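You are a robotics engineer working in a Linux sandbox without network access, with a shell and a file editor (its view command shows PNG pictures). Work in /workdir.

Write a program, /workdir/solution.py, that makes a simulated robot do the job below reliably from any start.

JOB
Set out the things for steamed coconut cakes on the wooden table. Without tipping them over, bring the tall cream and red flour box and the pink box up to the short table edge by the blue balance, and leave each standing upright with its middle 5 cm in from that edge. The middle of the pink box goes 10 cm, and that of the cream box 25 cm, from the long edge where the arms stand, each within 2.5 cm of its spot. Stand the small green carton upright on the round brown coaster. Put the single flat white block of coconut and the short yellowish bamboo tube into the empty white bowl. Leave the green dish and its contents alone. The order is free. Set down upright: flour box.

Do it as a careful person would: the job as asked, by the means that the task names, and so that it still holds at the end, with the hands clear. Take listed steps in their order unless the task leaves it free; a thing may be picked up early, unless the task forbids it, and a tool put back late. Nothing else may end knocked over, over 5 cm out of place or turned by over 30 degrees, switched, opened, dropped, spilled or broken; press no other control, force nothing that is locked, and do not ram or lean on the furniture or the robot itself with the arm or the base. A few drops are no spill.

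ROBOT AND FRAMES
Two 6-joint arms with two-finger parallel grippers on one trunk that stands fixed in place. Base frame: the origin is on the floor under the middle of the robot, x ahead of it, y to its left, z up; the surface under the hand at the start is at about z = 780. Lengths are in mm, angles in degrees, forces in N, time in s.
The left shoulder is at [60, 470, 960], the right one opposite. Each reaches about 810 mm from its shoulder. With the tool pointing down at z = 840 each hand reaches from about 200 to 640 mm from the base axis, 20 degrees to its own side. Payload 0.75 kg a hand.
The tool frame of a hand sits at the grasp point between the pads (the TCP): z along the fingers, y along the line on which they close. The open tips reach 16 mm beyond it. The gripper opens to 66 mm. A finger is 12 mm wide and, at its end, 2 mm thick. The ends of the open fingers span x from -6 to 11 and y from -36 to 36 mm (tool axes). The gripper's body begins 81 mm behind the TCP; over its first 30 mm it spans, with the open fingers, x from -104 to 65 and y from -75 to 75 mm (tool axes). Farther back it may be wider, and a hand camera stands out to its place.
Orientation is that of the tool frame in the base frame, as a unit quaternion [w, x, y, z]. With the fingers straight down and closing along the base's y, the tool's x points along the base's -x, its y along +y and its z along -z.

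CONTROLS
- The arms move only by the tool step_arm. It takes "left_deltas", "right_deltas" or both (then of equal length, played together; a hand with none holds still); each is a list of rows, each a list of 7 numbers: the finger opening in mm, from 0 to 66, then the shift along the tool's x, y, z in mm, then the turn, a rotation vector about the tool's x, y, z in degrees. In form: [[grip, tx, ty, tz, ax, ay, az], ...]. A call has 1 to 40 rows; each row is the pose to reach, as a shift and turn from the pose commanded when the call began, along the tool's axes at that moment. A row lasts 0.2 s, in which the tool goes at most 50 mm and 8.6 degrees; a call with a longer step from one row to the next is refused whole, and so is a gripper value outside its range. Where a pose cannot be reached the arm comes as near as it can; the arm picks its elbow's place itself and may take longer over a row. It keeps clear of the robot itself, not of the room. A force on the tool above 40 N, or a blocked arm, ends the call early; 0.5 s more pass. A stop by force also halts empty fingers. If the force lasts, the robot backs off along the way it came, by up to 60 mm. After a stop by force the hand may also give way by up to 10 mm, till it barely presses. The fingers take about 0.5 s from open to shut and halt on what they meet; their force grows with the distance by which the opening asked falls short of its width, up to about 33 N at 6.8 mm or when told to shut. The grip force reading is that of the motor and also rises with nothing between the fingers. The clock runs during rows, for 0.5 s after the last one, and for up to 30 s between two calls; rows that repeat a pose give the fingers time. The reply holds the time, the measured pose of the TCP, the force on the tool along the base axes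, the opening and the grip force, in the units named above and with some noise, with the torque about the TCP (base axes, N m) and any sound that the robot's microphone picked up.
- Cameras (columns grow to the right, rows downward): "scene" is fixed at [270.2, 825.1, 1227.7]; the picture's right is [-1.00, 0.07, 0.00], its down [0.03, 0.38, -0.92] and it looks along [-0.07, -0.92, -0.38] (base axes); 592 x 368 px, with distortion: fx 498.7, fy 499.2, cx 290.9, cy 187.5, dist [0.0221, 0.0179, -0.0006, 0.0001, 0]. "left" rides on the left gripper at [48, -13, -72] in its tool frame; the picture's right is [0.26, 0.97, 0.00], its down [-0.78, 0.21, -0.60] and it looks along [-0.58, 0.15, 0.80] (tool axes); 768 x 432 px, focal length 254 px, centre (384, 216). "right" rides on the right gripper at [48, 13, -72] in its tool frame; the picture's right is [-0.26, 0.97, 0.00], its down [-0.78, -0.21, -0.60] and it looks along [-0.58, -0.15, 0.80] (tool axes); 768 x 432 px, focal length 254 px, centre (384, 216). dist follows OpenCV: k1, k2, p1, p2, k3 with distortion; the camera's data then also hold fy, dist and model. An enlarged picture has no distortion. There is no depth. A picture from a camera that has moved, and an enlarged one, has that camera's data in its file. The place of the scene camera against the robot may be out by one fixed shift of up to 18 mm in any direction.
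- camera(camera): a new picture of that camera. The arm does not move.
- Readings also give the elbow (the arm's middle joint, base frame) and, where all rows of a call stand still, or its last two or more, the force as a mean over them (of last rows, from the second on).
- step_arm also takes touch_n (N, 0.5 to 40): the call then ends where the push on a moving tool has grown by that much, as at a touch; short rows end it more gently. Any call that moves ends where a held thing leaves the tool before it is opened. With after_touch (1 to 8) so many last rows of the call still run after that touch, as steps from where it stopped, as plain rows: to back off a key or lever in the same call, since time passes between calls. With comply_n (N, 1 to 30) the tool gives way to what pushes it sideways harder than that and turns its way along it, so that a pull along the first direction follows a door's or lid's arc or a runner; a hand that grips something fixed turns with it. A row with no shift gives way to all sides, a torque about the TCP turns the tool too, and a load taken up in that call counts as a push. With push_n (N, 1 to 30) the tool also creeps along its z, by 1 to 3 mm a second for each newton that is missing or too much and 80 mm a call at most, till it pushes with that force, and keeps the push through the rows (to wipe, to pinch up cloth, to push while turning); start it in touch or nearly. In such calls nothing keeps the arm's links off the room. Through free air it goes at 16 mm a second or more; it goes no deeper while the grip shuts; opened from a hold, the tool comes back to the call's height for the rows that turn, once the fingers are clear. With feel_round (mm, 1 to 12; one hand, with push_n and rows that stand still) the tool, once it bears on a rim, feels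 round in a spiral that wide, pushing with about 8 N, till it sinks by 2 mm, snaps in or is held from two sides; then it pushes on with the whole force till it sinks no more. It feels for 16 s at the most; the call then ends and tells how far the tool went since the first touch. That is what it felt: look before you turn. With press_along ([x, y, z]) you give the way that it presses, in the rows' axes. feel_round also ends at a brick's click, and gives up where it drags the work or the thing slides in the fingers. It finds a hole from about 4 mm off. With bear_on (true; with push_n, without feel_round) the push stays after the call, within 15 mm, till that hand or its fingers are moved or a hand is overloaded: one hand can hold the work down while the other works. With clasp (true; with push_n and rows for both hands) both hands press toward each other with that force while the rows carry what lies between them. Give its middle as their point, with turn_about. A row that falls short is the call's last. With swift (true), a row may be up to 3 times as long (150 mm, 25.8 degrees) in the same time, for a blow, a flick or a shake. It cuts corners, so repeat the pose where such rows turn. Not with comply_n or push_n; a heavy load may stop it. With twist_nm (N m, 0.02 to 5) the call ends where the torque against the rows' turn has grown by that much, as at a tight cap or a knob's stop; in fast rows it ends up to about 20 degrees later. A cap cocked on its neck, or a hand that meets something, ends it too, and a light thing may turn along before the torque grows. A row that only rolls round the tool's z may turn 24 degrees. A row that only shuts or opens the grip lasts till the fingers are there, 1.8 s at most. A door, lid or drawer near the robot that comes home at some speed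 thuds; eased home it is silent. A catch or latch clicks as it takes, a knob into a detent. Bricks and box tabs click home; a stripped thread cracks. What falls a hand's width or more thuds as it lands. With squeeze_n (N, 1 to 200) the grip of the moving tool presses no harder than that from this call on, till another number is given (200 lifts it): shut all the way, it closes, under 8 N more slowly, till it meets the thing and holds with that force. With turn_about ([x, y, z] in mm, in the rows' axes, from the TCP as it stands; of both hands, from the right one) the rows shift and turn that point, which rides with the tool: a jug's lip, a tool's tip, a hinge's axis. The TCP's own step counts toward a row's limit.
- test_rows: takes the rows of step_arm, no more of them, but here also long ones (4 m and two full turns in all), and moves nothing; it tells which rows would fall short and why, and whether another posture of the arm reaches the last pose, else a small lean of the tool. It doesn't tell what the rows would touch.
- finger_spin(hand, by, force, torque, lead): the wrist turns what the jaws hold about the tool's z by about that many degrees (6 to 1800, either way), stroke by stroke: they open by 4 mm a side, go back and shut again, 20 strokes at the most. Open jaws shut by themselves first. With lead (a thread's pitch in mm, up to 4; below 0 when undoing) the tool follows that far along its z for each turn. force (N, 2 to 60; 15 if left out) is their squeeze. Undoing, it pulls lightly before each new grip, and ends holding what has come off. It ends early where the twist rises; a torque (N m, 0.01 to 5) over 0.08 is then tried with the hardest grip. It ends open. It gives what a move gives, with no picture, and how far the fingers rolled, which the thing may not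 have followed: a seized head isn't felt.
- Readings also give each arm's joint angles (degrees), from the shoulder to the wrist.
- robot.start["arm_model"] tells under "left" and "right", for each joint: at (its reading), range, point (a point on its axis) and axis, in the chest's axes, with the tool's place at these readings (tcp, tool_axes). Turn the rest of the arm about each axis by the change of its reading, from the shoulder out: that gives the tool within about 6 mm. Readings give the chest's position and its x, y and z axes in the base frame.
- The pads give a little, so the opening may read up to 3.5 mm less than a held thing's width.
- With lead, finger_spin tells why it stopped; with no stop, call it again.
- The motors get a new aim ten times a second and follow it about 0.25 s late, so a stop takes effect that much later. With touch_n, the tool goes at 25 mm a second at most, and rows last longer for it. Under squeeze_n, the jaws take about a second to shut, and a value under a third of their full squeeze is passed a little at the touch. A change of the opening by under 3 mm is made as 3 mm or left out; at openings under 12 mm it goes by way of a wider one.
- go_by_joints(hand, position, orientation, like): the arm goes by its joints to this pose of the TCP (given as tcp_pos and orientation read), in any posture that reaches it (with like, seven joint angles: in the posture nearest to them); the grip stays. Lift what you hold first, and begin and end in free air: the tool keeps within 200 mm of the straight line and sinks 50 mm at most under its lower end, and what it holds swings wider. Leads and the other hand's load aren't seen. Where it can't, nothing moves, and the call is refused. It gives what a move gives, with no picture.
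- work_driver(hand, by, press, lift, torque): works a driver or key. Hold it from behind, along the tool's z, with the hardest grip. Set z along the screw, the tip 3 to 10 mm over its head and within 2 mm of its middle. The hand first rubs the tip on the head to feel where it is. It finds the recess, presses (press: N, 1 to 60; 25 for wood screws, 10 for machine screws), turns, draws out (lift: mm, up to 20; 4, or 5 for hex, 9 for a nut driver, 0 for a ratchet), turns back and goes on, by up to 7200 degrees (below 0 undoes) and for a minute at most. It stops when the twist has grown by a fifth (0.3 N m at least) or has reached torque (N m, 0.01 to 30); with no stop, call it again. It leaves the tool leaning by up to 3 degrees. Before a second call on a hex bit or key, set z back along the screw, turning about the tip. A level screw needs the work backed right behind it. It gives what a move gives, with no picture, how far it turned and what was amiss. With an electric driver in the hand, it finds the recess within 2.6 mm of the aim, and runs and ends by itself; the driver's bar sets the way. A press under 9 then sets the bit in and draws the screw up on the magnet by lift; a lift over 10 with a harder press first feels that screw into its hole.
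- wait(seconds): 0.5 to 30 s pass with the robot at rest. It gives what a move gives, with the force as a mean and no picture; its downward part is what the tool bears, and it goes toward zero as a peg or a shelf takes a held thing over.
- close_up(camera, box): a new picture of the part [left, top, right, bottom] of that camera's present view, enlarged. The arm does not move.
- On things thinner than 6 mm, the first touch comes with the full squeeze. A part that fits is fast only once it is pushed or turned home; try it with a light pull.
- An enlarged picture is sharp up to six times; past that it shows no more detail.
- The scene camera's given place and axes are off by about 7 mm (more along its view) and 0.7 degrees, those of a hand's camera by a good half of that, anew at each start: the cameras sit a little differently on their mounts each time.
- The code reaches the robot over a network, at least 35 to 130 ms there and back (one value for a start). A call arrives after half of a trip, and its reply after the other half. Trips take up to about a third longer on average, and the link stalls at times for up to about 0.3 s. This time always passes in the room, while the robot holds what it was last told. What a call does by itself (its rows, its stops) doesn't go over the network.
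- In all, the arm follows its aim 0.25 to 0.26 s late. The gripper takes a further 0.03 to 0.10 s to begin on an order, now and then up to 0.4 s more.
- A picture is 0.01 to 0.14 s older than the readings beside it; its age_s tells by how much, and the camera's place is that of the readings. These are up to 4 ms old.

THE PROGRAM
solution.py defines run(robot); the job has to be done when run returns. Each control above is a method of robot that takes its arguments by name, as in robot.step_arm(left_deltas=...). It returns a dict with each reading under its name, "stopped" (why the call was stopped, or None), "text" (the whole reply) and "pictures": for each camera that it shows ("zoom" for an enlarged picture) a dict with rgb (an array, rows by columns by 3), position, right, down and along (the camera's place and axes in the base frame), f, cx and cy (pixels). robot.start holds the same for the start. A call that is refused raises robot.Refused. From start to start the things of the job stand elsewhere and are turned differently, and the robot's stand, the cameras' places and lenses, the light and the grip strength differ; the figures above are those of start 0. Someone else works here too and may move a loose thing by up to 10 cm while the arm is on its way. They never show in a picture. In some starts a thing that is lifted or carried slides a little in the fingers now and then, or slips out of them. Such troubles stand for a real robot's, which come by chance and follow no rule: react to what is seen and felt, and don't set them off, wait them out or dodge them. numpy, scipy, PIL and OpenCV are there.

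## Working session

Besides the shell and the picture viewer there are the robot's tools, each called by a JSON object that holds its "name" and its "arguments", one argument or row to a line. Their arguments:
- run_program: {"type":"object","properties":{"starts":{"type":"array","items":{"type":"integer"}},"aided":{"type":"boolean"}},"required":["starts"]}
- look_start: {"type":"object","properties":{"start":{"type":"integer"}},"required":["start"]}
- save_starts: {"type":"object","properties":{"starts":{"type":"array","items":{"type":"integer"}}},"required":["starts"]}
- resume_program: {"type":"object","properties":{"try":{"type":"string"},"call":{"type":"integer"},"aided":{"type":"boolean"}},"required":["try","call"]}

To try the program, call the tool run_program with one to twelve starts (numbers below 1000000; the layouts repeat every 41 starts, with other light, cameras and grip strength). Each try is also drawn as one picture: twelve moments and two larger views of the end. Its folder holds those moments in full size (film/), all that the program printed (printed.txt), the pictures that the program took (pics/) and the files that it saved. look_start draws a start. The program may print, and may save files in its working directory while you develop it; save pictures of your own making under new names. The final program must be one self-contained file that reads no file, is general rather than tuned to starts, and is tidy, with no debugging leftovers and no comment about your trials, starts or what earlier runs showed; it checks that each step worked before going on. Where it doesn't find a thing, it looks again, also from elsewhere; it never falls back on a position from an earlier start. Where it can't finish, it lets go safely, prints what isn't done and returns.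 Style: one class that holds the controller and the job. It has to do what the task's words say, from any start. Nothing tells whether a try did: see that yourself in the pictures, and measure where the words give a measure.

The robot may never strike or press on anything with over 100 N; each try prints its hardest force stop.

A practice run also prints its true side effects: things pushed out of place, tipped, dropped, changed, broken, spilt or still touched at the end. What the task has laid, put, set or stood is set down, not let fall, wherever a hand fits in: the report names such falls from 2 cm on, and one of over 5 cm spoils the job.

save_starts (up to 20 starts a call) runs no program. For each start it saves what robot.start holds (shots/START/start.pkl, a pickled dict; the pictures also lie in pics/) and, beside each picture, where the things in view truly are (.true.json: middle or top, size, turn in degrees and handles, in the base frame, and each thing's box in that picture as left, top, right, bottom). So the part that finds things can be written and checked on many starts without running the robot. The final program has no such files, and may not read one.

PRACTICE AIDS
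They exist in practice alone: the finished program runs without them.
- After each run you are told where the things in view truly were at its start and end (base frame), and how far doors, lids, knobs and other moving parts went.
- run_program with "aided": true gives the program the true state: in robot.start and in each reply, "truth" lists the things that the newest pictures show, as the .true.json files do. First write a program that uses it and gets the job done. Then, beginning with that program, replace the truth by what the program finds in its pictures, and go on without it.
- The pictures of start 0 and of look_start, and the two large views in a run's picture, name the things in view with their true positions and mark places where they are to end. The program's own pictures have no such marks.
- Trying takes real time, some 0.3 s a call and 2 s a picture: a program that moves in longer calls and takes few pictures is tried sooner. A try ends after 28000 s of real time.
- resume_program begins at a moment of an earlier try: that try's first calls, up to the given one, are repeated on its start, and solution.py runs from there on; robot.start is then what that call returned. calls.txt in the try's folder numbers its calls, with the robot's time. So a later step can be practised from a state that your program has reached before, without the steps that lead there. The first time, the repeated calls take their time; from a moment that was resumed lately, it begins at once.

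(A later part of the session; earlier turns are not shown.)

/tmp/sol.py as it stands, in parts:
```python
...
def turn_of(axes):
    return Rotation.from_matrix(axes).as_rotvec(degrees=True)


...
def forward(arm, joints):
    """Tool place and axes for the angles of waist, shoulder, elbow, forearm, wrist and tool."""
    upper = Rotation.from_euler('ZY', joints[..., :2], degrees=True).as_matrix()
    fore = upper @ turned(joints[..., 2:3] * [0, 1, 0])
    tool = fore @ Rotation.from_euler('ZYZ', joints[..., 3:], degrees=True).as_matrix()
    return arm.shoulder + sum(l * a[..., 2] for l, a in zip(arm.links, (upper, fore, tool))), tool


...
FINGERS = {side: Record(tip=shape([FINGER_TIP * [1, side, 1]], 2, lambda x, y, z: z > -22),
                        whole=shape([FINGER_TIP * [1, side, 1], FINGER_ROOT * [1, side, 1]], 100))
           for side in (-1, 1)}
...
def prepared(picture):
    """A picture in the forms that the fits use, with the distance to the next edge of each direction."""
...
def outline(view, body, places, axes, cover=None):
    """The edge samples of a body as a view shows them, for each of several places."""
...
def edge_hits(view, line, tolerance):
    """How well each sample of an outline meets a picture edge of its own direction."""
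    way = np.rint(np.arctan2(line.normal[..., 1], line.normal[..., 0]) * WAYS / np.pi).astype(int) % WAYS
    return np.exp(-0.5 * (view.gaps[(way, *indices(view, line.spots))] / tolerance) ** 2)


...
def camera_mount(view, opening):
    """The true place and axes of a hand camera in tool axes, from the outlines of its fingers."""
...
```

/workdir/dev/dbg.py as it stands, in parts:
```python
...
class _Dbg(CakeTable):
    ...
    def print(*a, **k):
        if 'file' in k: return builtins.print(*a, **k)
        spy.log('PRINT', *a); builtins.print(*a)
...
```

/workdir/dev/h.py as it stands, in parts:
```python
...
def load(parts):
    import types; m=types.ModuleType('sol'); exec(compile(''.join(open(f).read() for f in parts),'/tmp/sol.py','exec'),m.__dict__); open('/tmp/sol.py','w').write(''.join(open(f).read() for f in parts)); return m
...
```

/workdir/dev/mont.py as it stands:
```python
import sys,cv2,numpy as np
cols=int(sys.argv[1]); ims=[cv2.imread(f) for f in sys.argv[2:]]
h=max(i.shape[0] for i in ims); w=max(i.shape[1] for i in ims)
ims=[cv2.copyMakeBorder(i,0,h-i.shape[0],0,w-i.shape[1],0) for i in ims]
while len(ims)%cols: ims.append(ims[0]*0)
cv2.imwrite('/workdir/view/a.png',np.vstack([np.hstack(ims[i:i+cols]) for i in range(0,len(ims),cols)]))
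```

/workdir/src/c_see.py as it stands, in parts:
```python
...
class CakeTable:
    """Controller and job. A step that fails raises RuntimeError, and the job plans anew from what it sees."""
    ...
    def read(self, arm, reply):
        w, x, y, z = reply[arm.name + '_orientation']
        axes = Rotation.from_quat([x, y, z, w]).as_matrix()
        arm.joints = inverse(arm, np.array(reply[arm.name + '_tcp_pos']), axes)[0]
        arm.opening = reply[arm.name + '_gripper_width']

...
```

View /workdir/runs/019_start212/film.png

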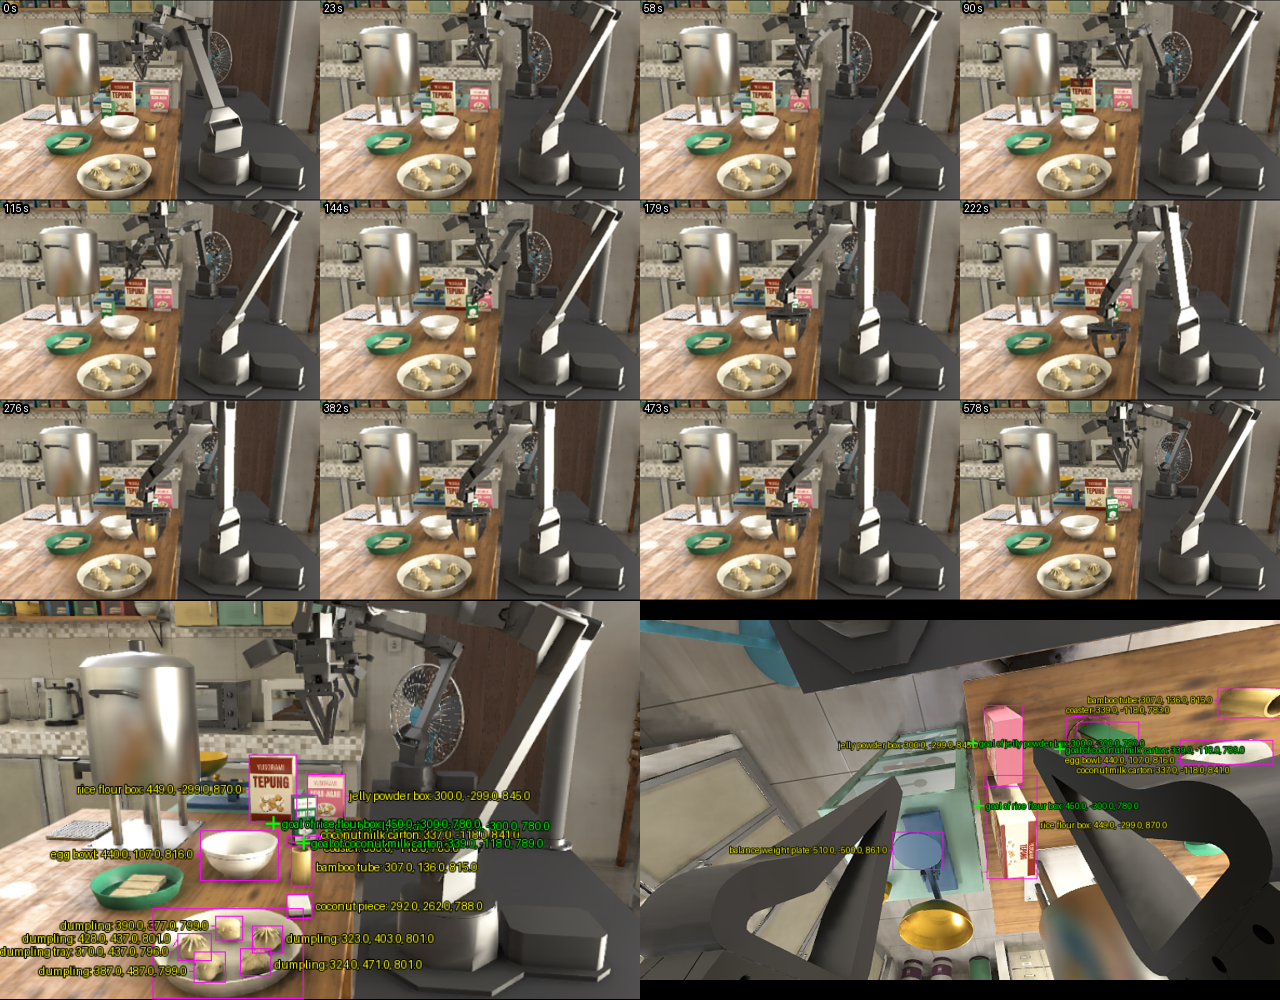

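```bash
cd /workdir && cat dev/dbg.py dev/tape.py
```

```text
# ================= development logging
import time as _time, traceback as _tb, pickle as _pickle
np.set_printoptions(precision=1, suppress=True, linewidth=200)
_TN={'flour box':'rice flour box','pink box':'jelly powder box','carton':'coconut milk carton','bowl':'egg bowl','dish':'tempeh dish','tray':'dumpling tray','tube':'bamboo tube','coconut':'coconut piece','coaster':'coaster'}
import os as _os
_PICK = int.from_bytes(_os.urandom(4), 'little')
SABOTAGE = []
class _Spy:
    def __init__(s, r):
        s.r, s.start, s.Refused, s.clock, s.n, s.truth, s.last = r, r.start, r.Refused, 0, 0, {}, r.start
        s.f = open('log.txt', 'w'); s.tape = []; s.fresh = set()
    def log(s, *a):
        print(f'[{s.n} {s.clock:.0f}]', *a, file=s.f, flush=True)
    def __getattr__(s, k):
        def call(**kw):
            s.n += 1
            out = getattr(s.r, k)(**kw)
            s.clock = out.get('clock', s.clock)
            s.tape.append((k, kw, {a: (b if a != 'pictures' else {c: {e: f for e, f in d.items() if e != 'rgb'} for c, d in b.items()}) for a, b in out.items()}))
            if k != 'camera': s.last = out
            if k == 'camera' and out.get('truth'):
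                t = out['truth']; t = t.get('things', t) if isinstance(t, dict) else t
                s.fresh = set()
                for e in t:
                    if isinstance(e, dict) and 'centre' in e: s.truth[e['name']] = e; s.fresh.add(e['name'])
            if out.get('stopped'): s.log('STOP', out['stopped'])
            for line in out.get('text', '').split('\n'):
                if 'sound' in line.lower() or 'thud' in line: s.log('TEXT', line[:200])
            return out
        return call
class _Dbg(CakeTable):
    pics = 0
    def err(self, n):
        e = self.robot.truth.get(_TN.get(n))
        if not e or _TN[n] not in self.robot.fresh: return ''
        p, a = self.where(n)
        return f"err{p - e['centre']}" + ('' if KINDS[n].round else f"/{wrapped(np.degrees(np.arctan2(a[1, 0], a[0, 0])) - e['yaw'], 180):.0f}") + (f" TILT{e['tilt']}" if e.get('tilt') else '')
    def draw(self, v):
        im = (cv2.cvtColor(v.lab, cv2.COLOR_Lab2BGR) * 255).astype(np.uint8)
        for n in self.things:
            l = outline(v, KINDS[n].fine, *self.where(n), self.cover(v, n)); h = edge_hits(v, l, 1.2 + .8 * l.scale)
            for u, w, k in zip(l.spots, l.weight, h):
                if w > 0: cv2.circle(im, tuple(np.rint(u).astype(int).tolist()), 1, (255, 255, 0) if k > .5 else (0, 0, 255), -1)
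        cv2.putText(im, str(v.n), (5, 25), 0, .8, (0, 255, 255), 2)
        cv2.imwrite(f'o{v.n:03d}.jpg', im)
    def snap(self, arm):
        v = super().snap(arm); v.n = self.robot.n; return v
    def map_table(self, views):
        super().map_table(views)
        self.robot.fresh = set(self.robot.truth)
        for n in self.things: self.robot.log('  map', n, self.where(n)[0], self.err(n), np.round(self.agreement(views, n, *self.where(n)), 2).tolist())
        for v in views: self.draw(v)
    def look(self, arm, watch=None):
        out = super().look(arm, watch); v = arm.view; self.draw(v)
        fits = {n: self.agreement([v], n, *self.where(n), tinted=False) for n in self.things if n not in FIXED}
        held = arm.held and arm.held.name
        self.robot.log('  look', arm.name[0], self.pose(arm), 'res', arm.residual, '|', watch, self.err(watch) if watch in self.things else '',
                       f'| held {self.err(held)} w{arm.opening:.1f}' if held else '', '|', ' '.join(f'{n[:4]}{s:.1f}:{f:.2f}' for n, (s, f) in fits.items() if s > .15 and (f < .7 or n == watch)), 'MOVED ' + str(out) if out else '')
        return out
    def recheck_hold(self, view):
        h = view.arm.held; super().recheck_hold(view); g = view.arm.held
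        if g is not h: self.robot.log('  HOLD', h.name, g.place - h.place, turn_of(g.axes @ h.axes.T))
    def agreement(self, views, name, *a, **k):
        out = super().agreement(views, name, *a, **k)
        if name in self.things and self.things[name].in_bowl and _tb.extract_stack()[-2].name == 'place': self.robot.log('  inbowl', name, np.round(out, 2).tolist())
        return out
    def look_for(self, name, *a):
        self.robot.log('LOOKFOR', name); out = super().look_for(name, *a); self.robot.log('  ->', out, out and self.where(name)[0], out and self.err(name)); return out
    dropped = False
    def drive(self, arm, poses):
        mode = SABOTAGE and SABOTAGE[_PICK % len(SABOTAGE)]
        if mode and not self.dropped and arm.held and arm.held.name == mode[0]:
            poses = np.atleast_2d(poses); b = self.where(BASES[mode[0]])[0]
            if mode[0] in ('tube', 'coconut'):
                poses = self.spaced([self.pose(arm), *poses], 8)
                hit = np.flatnonzero((norm(poses[:, :2] - b[:2]) < mode[1]) & (poses[:, 2] > 850 + 50 * (mode[0] == 'tube')))
            else: hit = [0] if self.pose(arm)[2] > 880 else []
            if len(hit):
                self.dropped = True; super().drive(arm, poses[:hit[0] + 1][::-2][::-1])
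                if mode[0] not in ('tube', 'coconut'): self.follow(arm, [self.pose(arm) + [0, 0, 12, 0, mode[1]]], 15)
                self.robot.log('SABOTAGE', mode, self.pose(arm))
                self.robot.step_arm(**{arm.name + '_deltas': [[66, 0, 0, 0, 0, 0, 0]] * 4 + [[0, 0, 0, 0, 0, 0, 0]] * 4})
                return super().drive(arm, self.pose(arm))
        return super().drive(arm, poses)
    def pick(self, way):
        self.robot.log('PICK', way.name, way.arm.name, way.grasp, '->', way.put, way.base, f'w{way.width} c{way.cost:.0f}'); super().pick(way)
    def set_grip(self, arm, opening, **o):
        super().set_grip(arm, opening, **o); self.robot.log('  grip', opening, '->', arm.opening, self.robot.last[arm.name + '_gripper_force'], self.pose(arm))
    def lower(self, arm, put):
        try: super().lower(arm, put)
        finally: self.robot.log('  lowered', self.pose(arm) - put, self.robot.last[arm.name + '_force'])
def run(robot):
    global print
    spy = _Spy(robot); import builtins; _pickle.dump(robot.start, open('start.pkl', 'wb'))
    def print(*a, **k):
        if 'file' in k: return builtins.print(*a, **k)
        spy.log('PRINT', *a); builtins.print(*a)
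    try:
        c = _Dbg(spy); c.work()
        spy.log('END', {n: c.where(n)[0].round().tolist() for n in c.things}, f'cpu {_time.process_time():.0f}')
    except Exception:
        spy.log('CRASH', _tb.format_exc()); raise
    finally:
        _pickle.dump(spy.tape, open('tape.pkl', 'wb'))
import sys; sys.path.insert(0,'dev')
from h import *
S=load(sorted(glob.glob('src/*.py')))
def replay(run,side):
    st=int(run.split('start')[1]); start=pickle.load(open(f'shots/{st%41}/start.pkl','rb'))
    model=start['arm_model'][side]; pts=np.array(model['point']+[model['tcp']])+start['chest position']
    arm=S.Record(shoulder=pts[1],links=S.norm(np.diff(pts[1::2],axis=0)))
    def rd(o):
        w,x,y,z=o[side+'_orientation']; return np.array(o[side+'_tcp_pos']),S.Rotation.from_quat([x,y,z,w]).as_matrix()
    P,R=rd(start); out=[]
    for i,(k,kw,o) in enumerate(pickle.load(open(run+'/tape.pkl','rb')),1):
        if k=='camera': continue
        rows=kw.get(side+'_deltas')
        if rows:
            r=np.array(rows[-1]); P,R=P+R@r[1:4],R@S.turned(r[4:])
        p,a=rd(o)
        if rows and (o['stopped'] or 'out of reach' in o['text']): P,R=p,a
        out.append(S.Record(i=i,k=k,n=len(rows or []),P=P,p=p,cj=S.inverse(arm,P,R)[0],j=S.inverse(arm,p,a)[0],o=o,kw=kw))
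    return out
if __name__=='__main__':
    np.set_printoptions(precision=2); side=sys.argv[2]; last=None
    for e in replay(sys.argv[1],side):
        if int(sys.argv[3])<=e.i<=int(sys.argv[4]): print(e.i,e.k[:4],e.n,'p',e.p.round(1),'cmd-p',(e.P-e.p).round(1),'dcmd',e.cj-last.cj,'lag',e.cj-e.j,np.round(e.o[side+'_force']))
        last=e
```

```bash
cd /workdir && python3 dev/tape.py runs/019_start212 left 136 175; python3 dev/mont.py 2 runs/019_start212/o139.jpg runs/019_start212/o142.jpg runs/019_start212/o155.jpg runs/019_start212/o168.jpg; head -30 runs/019_start212/log.txt | cut -c1-200
```

```text
137 step 4 p [294.  266.2 850.6] cmd-p [-70.5  20.9  32. ] dcmd [  2.77  12.89   6.14  -3.2  -21.2   26.77] lag [ -7.51 -15.51   9.77   1.73   6.42  -9.16] [ 1. -3.  6.]
138 wait 0 p [294.  265.9 849.6] cmd-p [-70.5  21.2  33. ] dcmd [0. 0. 0. 0. 0. 0.] lag [ -7.47 -15.68   9.75   1.74   6.62  -9.13] [ 1. -2.  6.]
140 step 3 p [293.1 263.9 815.2] cmd-p [-71.1  20.4  33.6] dcmd [-0.88  5.55  2.95 -0.04 -8.88 -0.63] lag [ -7.93 -15.55  10.79   2.37   5.41 -10.06] [ 2. -1.  6.]
141 wait 0 p [292.9 264.1 814.6] cmd-p [-70.9  20.2  34.2] dcmd [0. 0. 0. 0. 0. 0.] lag [ -7.94 -15.66  10.8    2.37   5.41 -10.06] [ 2. -1.  6.]
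143 step 3 p [294.5 262.8 796.8] cmd-p [-71.5  20.6  31.6] dcmd [ 0.02  4.17  1.   -0.23 -5.09  0.34] lag [ -7.92 -14.79  11.49   2.66   4.14 -10.34] [ 3. -0. 14.]
144 step 1 p [294.7 262.7 796.7] cmd-p [-70.5  19.8  28.3] dcmd [-0.07  0.9  -0.08  0.24 -0.82 -0.31] lag [ -8.01 -13.93  11.46   2.93   3.31 -11.02] [-6.  8. 31.]
145 step 1 p [294.5 262.6 796.8] cmd-p [0. 0. 0.] dcmd [  7.82  13.9  -11.44  -2.45  -3.31  10.59] lag [0. 0. 0. 0. 0. 0.] [-3.  3.  3.]
146 step 6 p [293.9 270.  849.6] cmd-p [ 5.2 -1.7  9.2] dcmd [  0.78 -10.26  -2.65   2.51  12.46  -2.43] lag [ 0.23 -1.21 -0.7   0.34  0.59 -0.36] [ -2.  -1. -10.]
147 step 2 p [294.2 269.9 850.1] cmd-p [ 4.9 -1.6  8.7] dcmd [0. 0. 0. 0. 0. 0.] lag [ 0.29 -1.13 -0.69  0.16  0.61 -0.1 ] [ -0.  -1. -10.]
148 wait 0 p [294.4 269.8 850.4] cmd-p [ 4.7 -1.5  8.4] dcmd [0. 0. 0. 0. 0. 0.] lag [ 0.28 -1.12 -0.62  0.16  0.53 -0.1 ] [-1. -1. -9.]
150 step 1 p [295.4 262.6 852.3] cmd-p [ 1.  -1.3 -0.6] dcmd [-2.95  3.93 -3.76  3.72  4.74 -5.4 ] lag [-0.03  0.69 -0.84 -0.08  0.85  0.14] [-8.  9. -0.]
151 wait 0 p [295.5 262.3 852.2] cmd-p [ 0.9 -1.  -0.5] dcmd [0. 0. 0. 0. 0. 0.] lag [ 0.07  0.52 -0.61 -0.21  0.57  0.17] [-7.  8.  1.]
153 step 3 p [295.7 261.7 817.8] cmd-p [-2.6  2.5 -4.7] dcmd [ 0.4   5.47  2.42 -0.77 -7.29  0.89] lag [ 0.37  0.56  0.47 -0.82 -0.41  0.9 ] [ 2. -1.  6.]
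154 wait 0 p [295.6 261.8 817.3] cmd-p [-2.5  2.4 -4.2] dcmd [0. 0. 0. 0. 0. 0.] lag [ 0.29  0.5   0.42 -0.65 -0.29  0.7 ] [ 2. -0.  6.]
156 step 3 p [295.3 261.8 796.1] cmd-p [-2.5  2.8 -6.4] dcmd [ 0.28  3.7   1.07 -0.62 -5.11  0.64] lag [ 0.33  0.9   0.47 -0.66 -0.73  0.74] [ 1. -2. 12.]
157 step 1 p [295.5 261.8 796. ] cmd-p [ -3.1   2.6 -10.5] dcmd [-0.1   0.7   0.14  0.05 -0.88 -0.05] lag [ 0.2   1.62  0.55 -0.61 -1.45  0.51] [-1.  1. 26.]
158 step 1 p [295.3 261.7 796.1] cmd-p [0. 0. 0.] dcmd [-0.24 -1.65 -0.54  0.61  1.46 -0.38] lag [0. 0. 0. 0. 0. 0.] [-2.  2.  4.]
159 step 6 p [292.2 262.2 849.9] cmd-p [ 6.5 -4.2  9.2] dcmd [ 0.18 -9.57 -3.07 -0.76 11.36  0.68] lag [ 0.2  -0.76 -1.28  0.04  0.78  0.21] [ -2.  -0. -10.]
160 step 2 p [292.4 262.1 850.4] cmd-p [ 6.3 -4.1  8.7] dcmd [0. 0. 0. 0. 0. 0.] lag [ 0.19 -0.72 -1.2   0.04  0.66  0.2 ] [ -1.  -1. -10.]
161 wait 0 p [293.  261.8 850.7] cmd-p [ 5.7 -3.8  8.4] dcmd [0. 0. 0. 0. 0. 0.] lag [ 0.09 -0.72 -1.13  0.2   0.71 -0.02] [-0. -1. -9.]
163 step 1 p [295.3 266.5 852. ] cmd-p [1.5 0.2 5. ] dcmd [ 2.57 -2.62  4.34 -3.79 -5.21  5.  ] lag [ 0.35 -0.91 -0.01 -0.33  0.25  0.66] [ 9. -9. -4.]
164 wait 0 p [295.3 266.6 852.3] cmd-p [1.5 0.1 4.7] dcmd [0. 0. 0. 0. 0. 0.] lag [ 0.34 -0.8  -0.09 -0.33  0.33  0.64] [ 8. -9. -4.]
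166 step 3 p [296.9 264.7 818. ] cmd-p [-4.7  0.9 -5.3] dcmd [-0.64  7.44  1.57 -0.81 -7.17  0.82] lag [-0.46  0.7   0.43  0.05 -0.25 -0.23] [3. 0. 6.]
167 wait 0 p [296.3 265.1 817.3] cmd-p [-4.1  0.5 -4.6] dcmd [0. 0. 0. 0. 0. 0.] lag [-0.45  0.68  0.25  0.07 -0.05 -0.24] [3. 0. 6.]
169 step 3 p [294.6 262.5 796.7] cmd-p [-4.5  1.6 -6.9] dcmd [-0.51  3.97  0.8  -0.51 -4.77 -0.02] lag [-0.21  1.03  0.44 -0.44 -0.56  0.13] [ 3.  3. 17.]
170 step 1 p [294.9 262.5 796.6] cmd-p [ -4.5   2.2 -11. ] dcmd [ 0.22  0.76  0.11 -0.42 -0.84  0.37] lag [-0.19  1.82  0.44 -0.29 -1.12 -0.6 ] [-0.  5. 37.]
171 step 1 p [294.6 262.5 796.8] cmd-p [0. 0. 0.] dcmd [ 0.23 -1.89 -0.39  0.06  1.15  0.75] lag [0. 0. 0. 0. 0. 0.] [-2.  3.  4.]
172 step 6 p [293.1 266.7 850.8] cmd-p [ 3.6 -1.4  8.1] dcmd [  0.69 -10.49  -2.31   1.26  11.96  -1.72] lag [ 0.34 -1.25 -0.34 -0.23  0.32 -0.01] [-1. -1. -9.]
173 step 2 p [293.4 266.6 851.3] cmd-p [ 3.3 -1.3  7.6] dcmd [0. 0. 0. 0. 0. 0.] lag [ 0.31 -1.22 -0.25 -0.24  0.19 -0.02] [-0. -1. -9.]
174 wait 0 p [294.  266.7 852.1] cmd-p [ 2.7 -1.4  6.8] dcmd [0. 0. 0. 0. 0. 0.] lag [ 0.23 -1.1  -0.2  -0.25  0.15  0.23] [ 3. -3. -8.]
[26 33]   map pink box [ 314.2 -277.9  845. ]  [3.4, 0.95]
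[26 33]   map flour box [ 496.7 -196.7  870. ]  [4.54, 0.84]
[26 33]   map carton [534.1 -45.  834.8]  [5.22, 0.87]
[26 33]   map bowl [437.3 108.3 815.2]  [4.54, 0.94]
[26 33]   map dish [605.8 227.6 795. ]  [4.08, 0.84]
[26 33]   map tray [366.7 436.9 795. ]  [2.8, 0.95]
[26 33]   map steamer [ 729.1 -119.2  780. ]  [4.22, 0.84]
[26 33]   map table [ 196.8 -348.6  779.9]  [2.87, 0.95]
[26 33]   map tube [303.9 137.5 815.1]  [3.0, 0.89]
[26 33]   map coconut [288.4 262.2 787.9]  [3.0, 0.78]
[26 33]   map coaster [ 336.8 -117.5  782.9]  [4.16, 0.85]
[26 33] PICK pink box right [ 314.2 -277.9  882.1   -0.2    0. ] -> [ 296.8 -298.6  882.1    0.     0. ] table w40.0 c1
[29 47]   look r [ 279.9 -315.3 1039.1    1.4   -2.3] res [ 0.4  0.3 -0.  -0.1 -0.1 -0. ] | pink box   | pink0.9:0.96 flou0.6:0.70 
[32 50]   look r [ 313.5 -276.8  973.5   -0.1   -0.3] res [ 0.4  0.  -0.2 -0.1 -0.   0. ] | pink box   | pink1.0:0.99 
[35 52]   look r [ 311.7 -277.1  938.5   -0.1    0.2] res [ 0.1 -0.2 -0.1 -0.   0.   0. ] | pink box   | pink1.0:0.98 
[38 58]   grip 0 -> 39.4 12.0 [ 313.  -278.1  880.7   -0.    -0.2]
[41 60]   look r [ 313.8 -277.3  902.9   -0.3   -0.3] res [ 0.6 -0.3 -0.2  0.   0.1  0.1] | None  | held  w39.4 |  
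[44 63]   look r [ 295.3 -299.6  904.6    0.2   -0.1] res [ 0.4 -0.3 -0.4 -0.   0.1  0.2] | table  | held  w39.4 |  
[52 70]   lowered [ 1.  -0.3 -0.7  0.   0.7] [-3.2, -4.4, 7.6]
[53 71]   grip 56.0 -> 56.4 0.0 [ 296.5 -298.6  879.7    0.2    0.6]
[55 75]   grip 66.0 -> 66.0 0.1 [ 295.2 -299.3  975.    -0.1    0.8]
[57 76]   look r [ 295.  -298.9  975.5   -0.2    0.9] res [ 0.1 -0.  -0.1 -0.  -0.   0.1] | pink box   | pink1.0:0.98 
[57 76] PICK flour box right [ 495.4 -196.7  932.    -0.1   10. ] -> [ 445.3 -298.5  932.     0.    10. ] table w55.0 c5
[60 79]   look r [ 385.7 -246.2 1000.1   -0.3    5.7] res [-0.3  0.5 -0.2 -0.2 -0.1  0.1] | flour box   | flou0.8:0.94 
[63 82]   look r [ 481.2 -196.9 1025.6   -0.2    9.7] res [ 0.3  0.7  0.  -0.2 -0.1  0. ] | flour box   | flou0.8:0.90 dish0.4:0.68 
[66 85]   look r [ 485.8 -196.3  986.1   -0.5    9.9] res [ 0.1 -0.2 -0.1 -0.1 -0.  -0.1] | flour box   | flou0.8:0.94 dish0.2:0.61 
[69 89]   grip 0 -> 54.0 15.5 [ 496.8 -196.3  931.6   -0.2   10. ]
[72 92]   look r [ 497.2 -197.9  951.4   -0.    10.1] res [ 0.3 -0.3 -0.2 -0.  -0.1 -0.1] | None  | held  w53.8 |  
[75 94]   look r [ 470.5 -248.6  952.6    0.1    9.6] res [ 0.3  0.1 -0.1 -0.2 -0.1  0.2] | table  | held  w53.8 |  
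[78 97]   look r [ 446.2 -297.7  956.7    0.    10.1] res [ 0.4 -0.1 -0.  -0.2 -0.1  0.1] | table  | held  w53.8 |  
```

View /workdir/view/a.png

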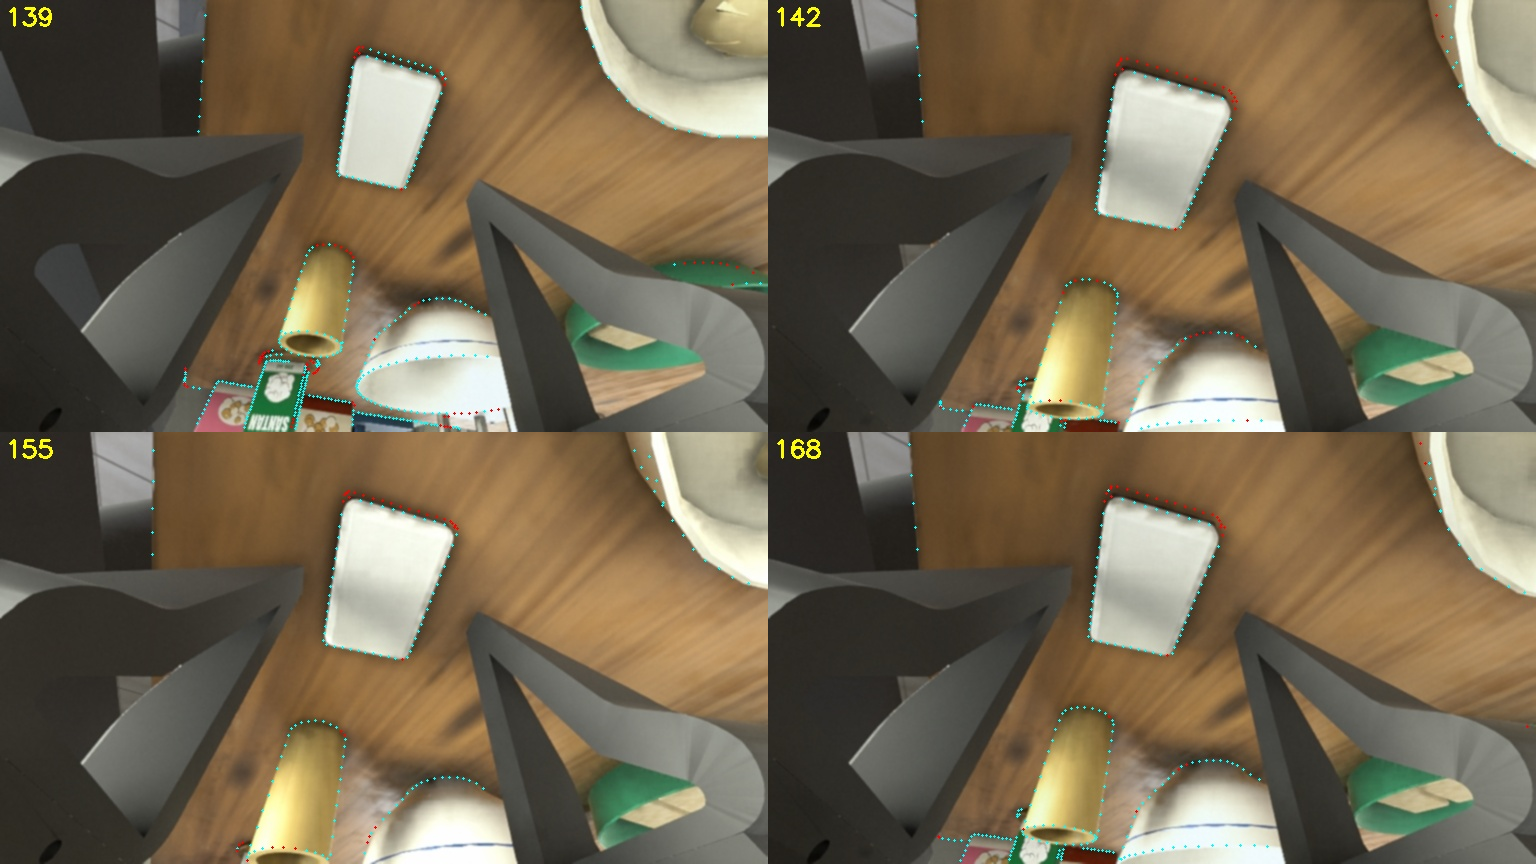

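```bash
cd /workdir && cat dev/h.py; cat dev/replay.py; cat dev/t_map.py; cat > dev/t_mount.py <<'E'
import sys; sys.path.insert(0,'dev')
from h import *
S=load(sorted(glob.glob('src/*.py')))
np.set_printoptions(precision=1,suppress=True,linewidth=200)
for run in sys.argv[1:]:
    start=pickle.load(open(run+'/start.pkl','rb'))
    c=S.CakeTable(S.Record(start=start))
    out=[]
    for arm in c.arms:
        place,axes=S.forward(arm,arm.joints); p=start['pictures'][arm.name]
        eye=(np.array(p['position'])-place)@axes; ax=axes.T@np.array([p[k] for k in ('right','down','along')]).T
        out.append(f"{arm.name[0]} {arm.mount[0]-eye} {S.turn_of(arm.mount[1]@ax.T)} f{p['f']:.1f} w{arm.opening}")
    print(run,*out)
E
python3 dev/t_mount.py runs/019_* runs/016_*
```

```text
import sys,pickle,glob,time,os
os.environ['OMP_NUM_THREADS']='1'; os.environ['OPENBLAS_NUM_THREADS']='1'
import numpy as np, cv2
cv2.setNumThreads(1)
np.set_printoptions(precision=1,suppress=True,linewidth=200)
LAY,_=pickle.load(open('/workdir/dev/starts.pkl','rb'))
TN={'flour box':'rice flour box','pink box':'jelly powder box','carton':'coconut milk carton','bowl':'egg bowl','dish':'tempeh dish','tray':'dumpling tray','tube':'bamboo tube','coconut':'coconut piece','coaster':'coaster'}
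def truth(s):
    T=LAY[s%41]; b=T['balance weight plate']['centre']; x0,y0=b[0]-310,b[1]+150
    o={k:(np.array(T[v]['centre'],float),T[v]['yaw']) for k,v in TN.items() if v in T}
    o['table']=(np.array([x0,y0,780.]),0); o['steamer']=(np.array([x0+530,y0+230,780.]),0); return o
def load(parts):
    import types; m=types.ModuleType('sol'); exec(compile(''.join(open(f).read() for f in parts),'/tmp/sol.py','exec'),m.__dict__); open('/tmp/sol.py','w').write(''.join(open(f).read() for f in parts)); return m
def overlay(S,c,v,names=None):
    im=(cv2.cvtColor(v.lab,cv2.COLOR_Lab2BGR)*255).astype(np.uint8)
    own=cv2.resize((v.own<S.FAR).astype(np.uint8),None,fx=4,fy=4,interpolation=0)>0; im[own]=im[own]//2+np.uint8([60,0,0])
    for n in names or c.things:
        l=S.outline(v,S.KINDS[n].fine,*c.where(n),c.cover(v,n)); h=S.edge_hits(v,l,1.2+.8*l.scale)
        for u,w,k in zip(l.spots,l.weight,h):
            if w>0: cv2.circle(im,tuple(np.rint(u).astype(int).tolist()),1,(255,255,0) if k>.5 else (0,0,255),-1)
    return im
"""replay a run with the source it was made with; dumps in-hand cases and other views"""
import sys; sys.path.insert(0,'dev')
from h import *
import copy
class Player:
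    class Refused(Exception): pass
    def __init__(s,run):
        s.run=run; s.start=pickle.load(open(run+'/start.pkl','rb')); s.tape=pickle.load(open(run+'/tape.pkl','rb')); s.n=0; s.off=0; s.pics=[f for f in sorted(glob.glob(run+'/pics/*.png')) if '/000_' not in f]
    def __getattr__(s,k):
        def call(**kw):
            a,b,o=s.tape[s.n]; s.n+=1; assert a==k,(s.n,a,k)
            for key in kw:
                if key.endswith('deltas'):
                    assert len(kw[key])==len(b[key]),s.n; s.off=max(s.off,abs(np.array(kw[key])-b[key]).max())
            if k=='camera':
                s.pic=s.pics.pop(0); c=kw['camera']; o=dict(o); o['pictures']={c:dict(o['pictures'][c],rgb=cv2.imread(s.pic)[...,::-1].copy())}
            return o
        return call
def one(run):
    S=load(sorted(glob.glob(SRC+'/*.py'))); S.print=lambda *a:None; cases=[]
    class C(S.CakeTable):
        def recheck_hold(self,view):
            h=view.arm.held; ax=self.aim(view)
            cases.append(dict(pic=self.robot.pic,run=run,n=self.robot.n,side=view.arm.name,eye=view.eye.copy(),axes=view.axes.copy(),tool=view.tool.copy(),tool_axes=ax,own=view.own,name=h.name,place=h.place.copy(),haxes=h.axes.copy(),opening=view.arm.opening,pick=self.npick))
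            super().recheck_hold(view)
        def pick(self,way): self.npick=self.robot.n; super().pick(way)
    p=Player(run)
    try: C(p).work()
    except AssertionError as e: print(run,'diverged',e)
    print(run,p.n,len(p.tape),p.off,len(cases),flush=True); pickle.dump(cases,open(run+'/holds.pkl','wb'))
if __name__=='__main__':
    SRC=sys.argv[1]
    from multiprocessing import Pool
    Pool(2).map(one,sys.argv[2:],1)
import sys; sys.path.insert(0,'dev')
from h import *
S=load(sorted(glob.glob('src/*.py')))
def views_of(d):
    st=int(d.split('start')[1]); f=d+'/start.pkl'
    s=pickle.load(open(f if os.path.exists(f) else f'shots/{st}/start.pkl','rb')); L=pickle.load(open(d+'/tape.pkl','rb'))
    R=S.Record(start=s); c=S.CakeTable(R); views=[]; pics=sorted(glob.glob(d+'/pics/*.png'))[3:]
    for k,kw,o in L:
        if k=='wait': R.wait=lambda seconds,r=o:r
        if k=='camera':
            o['pictures'][kw['camera']]['rgb']=cv2.imread(pics[len(views)])[...,::-1]; R.camera=lambda camera:o
            views.append(c.snap(c.arms[kw['camera']=='right']))
            if len(views)==8: break
    return st,c,views
def one(d):
    t0=time.time(); st,c,views=views_of(d); T=truth(st); c.map_table(views)
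    out=f'{d[5:]:12s} {time.time()-t0:.0f}s'
    for n in S.KINDS:
        if n not in c.things: out+=f' |{n[:4]} MISSING'; continue
        p,R=c.where(n); sh,f=c.agreement(views,n,p,R); e=p[:2]-T[n][0][:2] if n in T else np.zeros(2)
        if f<.76 or np.hypot(*e)>8: out+=f' |{n[:4]} {e[0]:.0f},{e[1]:.0f} {f:.2f}'
    print(out,flush=True)
if __name__=='__main__':
    from multiprocessing import Pool
    Pool(2).map(one,sys.argv[1:],1)
runs/019_start205 l [-1.8 -0.6 -4. ] [-0.   0.1 -0.1] f254.5 w66.0 r [-2.8  1.   4.2] [-0.  0.  0.] f254.5 w66.0
runs/019_start206 l [ 1.6 -5.9 -5.8] [ 0.1  0.1 -0.1] f254.5 w66.0 r [ 3.   0.5 -6.6] [-0.1  0.1  0.2] f254.5 w66.0
runs/019_start207 l [-3.7 -0.5 -1.6] [-0.1  0.   0.1] f254.5 w65.9 r [ 1.4  3.6 -3.9] [-0.3  0.1  0.4] f254.5 w65.9
runs/019_start208 l [-1.1  0.4  5. ] [-0.   0.1  0. ] f254.5 w66.0 r [-1.9  0.1 -4.4] [-0.1 -0.   0.3] f254.5 w66.0
runs/019_start209 l [ 1.3 -1.9 -3.6] [ 0.1  0.  -0.3] f254.5 w66.0 r [-0.3  1.9 -0.3] [0.  0.1 0. ] f254.5 w66.0
runs/019_start210 l [ 7.1 -0.2 -5.4] [-0.   0.1 -0. ] f254.5 w66.0 r [-2.2  1.9 -4.6] [-0.1  0.1  0.3] f254.5 w66.0
runs/019_start211 l [-7.  -5.4  3.2] [ 0.1  0.1 -0.1] f254.5 w66.0 r [-3.3 -2.9 -3.2] [-0.1 -0.   0.4] f254.5 w66.0
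runs/019_start212 l [-5.5  2.6  8.2] [-0.1  0.   0.3] f254.5 w66.0 r [ 2.8 -1.7 -1.8] [-0.   0.   0.1] f254.5 w66.0
runs/019_start213 l [ 1.5  0.4 -1.9] [ 0.   0.1 -0. ] f254.5 w66.0 r [-1.  -3.9  0.3] [ 0.  -0.   0.1] f254.5 w66.0
runs/019_start214 l [4.1 0.3 1.5] [-0.1  0.   0.1] f254.5 w65.9 r [ 2.  -0.3 -3.8] [-0.1  0.1  0.3] f254.5 w65.9
runs/019_start215 l [0.  0.5 2.6] [-0.   0.1 -0.1] f254.5 w66.0 r [-7.6  0.7  3.6] [ 0.1  0.  -0.2] f254.5 w66.0
runs/019_start216 l [ 1.6  2.8 -5.3] [-0.   0.  -0.1] f254.5 w66.0 r [-4.6 -4.4  0.2] [-0.  -0.   0.1] f254.5 w66.0
runs/016_start123 l [-3.8 -0.6  3.4] [-0.  -0.1 -0.1] f254.5 w66.0 r [0.7 1.  1.7] [-0.1  0.1  0.3] f254.5 w66.0
runs/016_start124 l [ 1.6 -1.  -3.1] [ 0.2  0.1 -0.3] f254.5 w66.1 r [ 1.5 -2.6 -0.7] [0.1 0.1 0.1] f254.5 w66.1
runs/016_start126 l [-6.6  2.1  6.6] [-0.   0.1 -0.1] f254.5 w66.0 r [-0.8 -0.1  2.4] [-0.2  0.   0.3] f254.5 w66.0
runs/016_start127 l [-4.3  1.1  3.9] [ 0.1 -0.1 -0.2] f254.5 w65.9 r [-2.2  0.2  0.3] [-0.2  0.1  0.4] f254.5 w65.9
runs/016_start128 l [ 0.8 -1.3 -5.6] [-0.1  0.   0. ] f254.5 w66.0 r [-6.7 -4.9  9.2] [-0.   0.1 -0.1] f254.5 w66.0
runs/016_start149 l [-3.1  3.3  0.9] [ 0.1 -0.1 -0.3] f254.5 w65.9 r [-2.6 -2.  -2.5] [0.  0.1 0.1] f254.5 w65.9
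runs/016_start157 l [-2.3  0.1 -1.6] [ 0.1  0.1 -0.2] f254.5 w66.0 r [-3.4 -0.3  3.8] [-0.1  0.1  0.3] f254.5 w66.0
runs/016_start159 l [-2.9 -0.   1.7] [-0.   0.1 -0.1] f254.5 w66.0 r [-3.3  0.4 -2.7] [-0.   0.   0.1] f254.5 w66.0
runs/016_start160 l [-4.3  2.  -0.8] [-0.2 -0.   0.1] f254.5 w66.0 r [-4.6  2.5  3.9] [ 0.1 -0.  -0. ] f254.5 w66.0
runs/016_start161 l [-1.6 -0.9 -0.9] [-0.   0.2  0.1] f254.5 w65.9 r [-3.6 -0.1  5.8] [-0.1  0.1  0.1] f254.5 w65.9
runs/016_start162 l [-1.1 -0.7 -2.7] [ 0.2  0.  -0.3] f254.5 w65.9 r [-4.4 -5.3  2. ] [-0.1  0.   0.3] f254.5 w65.9
runs/016_start163 l [-1.3  0.5  6.2] [ 0.   0.1 -0.1] f254.5 w66.1 r [-3.4  1.6 -2.7] [ 0. -0. -0.] f254.5 w66.1
```

```bash
cd /workdir && cat > dev/t_mount2.py <<'E'
import sys; sys.path.insert(0,'dev')
from h import *
S=load(sorted(glob.glob('src/*.py')))
np.set_printoptions(precision=1,suppress=True,linewidth=200)
def mounts(run,side,draw=False):
    start=pickle.load(open(run+'/start.pkl','rb')); L=pickle.load(open(run+'/tape.pkl','rb'))
    c=S.CakeTable(S.Record(start=start)); arm=c.arms[side=='right']
    pics=[f for f in sorted(glob.glob(run+'/pics/*.png')) if '/000_' not in f]
    items=[(start,start['pictures'][side])]; i=0
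    for k,kw,o in L:
        if k=='wait': last=o
        if k=='camera':
            if kw['camera']==side: items.append((last,dict(o['pictures'][side],rgb=cv2.imread(pics[i])[...,::-1].copy())))
            i+=1
            if len(items)>=9: break
    ims=[]
    for o,p in items:
        c.read(arm,o); place,axes=S.forward(arm,arm.joints); v=S.prepared(p)
        v.eye,v.axes=(v.eye-place)@axes,axes.T@v.axes; e0,a0=v.eye,v.axes
        if arm.opening<60: continue
        m=S.camera_mount(v,arm.opening); v.eye,v.axes=m
        im=np.ascontiguousarray(p['rgb'][...,::-1]); im=cv2.resize(im,None,fx=2,fy=2,interpolation=cv2.INTER_CUBIC); sc=[]
        for s,f in S.FINGERS.items():
            l=S.outline(v,f.tip,np.array([0,s*arm.opening/2,0]),np.eye(3)); l.weight*=l.rim; h=S.edge_hits(v,l,1.2); sc.append((l.weight*h).sum()/l.weight.sum())
            for u,w in zip(l.spots,l.weight):
                if w>0: cv2.circle(im,tuple(np.rint(u*2+.5).astype(int).tolist()),1,(0,0,255),-1)
        print(run,side,m[0]-e0,S.turn_of(m[1]@a0.T),np.round(sc,2).tolist(),arm.opening); ims.append(im[200:700,300:1300])
    return ims
if __name__=='__main__':
    ims=mounts(sys.argv[1],sys.argv[2]); cv2.imwrite('view/a.png',np.vstack([ims[0],ims[1],ims[-1]]))
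E
python3 dev/t_mount2.py runs/019_start212 left
```

```text
runs/019_start212 left [-5.5  2.6  8.2] [-0.1  0.   0.3] [0.76, 0.82] 66.0
runs/019_start212 left [-3.9 -0.9  0.8] [ 0.1  0.  -0.3] [0.82, 0.85] 66.0
runs/019_start212 left [-3.3 -0.8  0.7] [ 0.1  0.  -0.3] [0.89, 0.77] 66.0
runs/019_start212 left [-3.4 -0.8  0.6] [ 0.2  0.1 -0.3] [0.7, 0.86] 66.0
runs/019_start212 left [-5.6  2.7  8.2] [-0.1  0.   0.2] [0.74, 0.9] 66.0
runs/019_start212 left [-5.6  2.   7.9] [-0.   0.   0.2] [0.76, 0.92] 66.0
runs/019_start212 left [-3.2 -1.4  0.5] [ 0.1  0.  -0.3] [0.8, 0.87] 66.0
runs/019_start212 left [-3.7 -1.4  0.7] [ 0.2  0.1 -0.3] [0.9, 0.9] 66.0
runs/019_start212 left [-3.7 -1.4  0.5] [ 0.2  0.1 -0.3] [0.84, 0.9] 66.0
```

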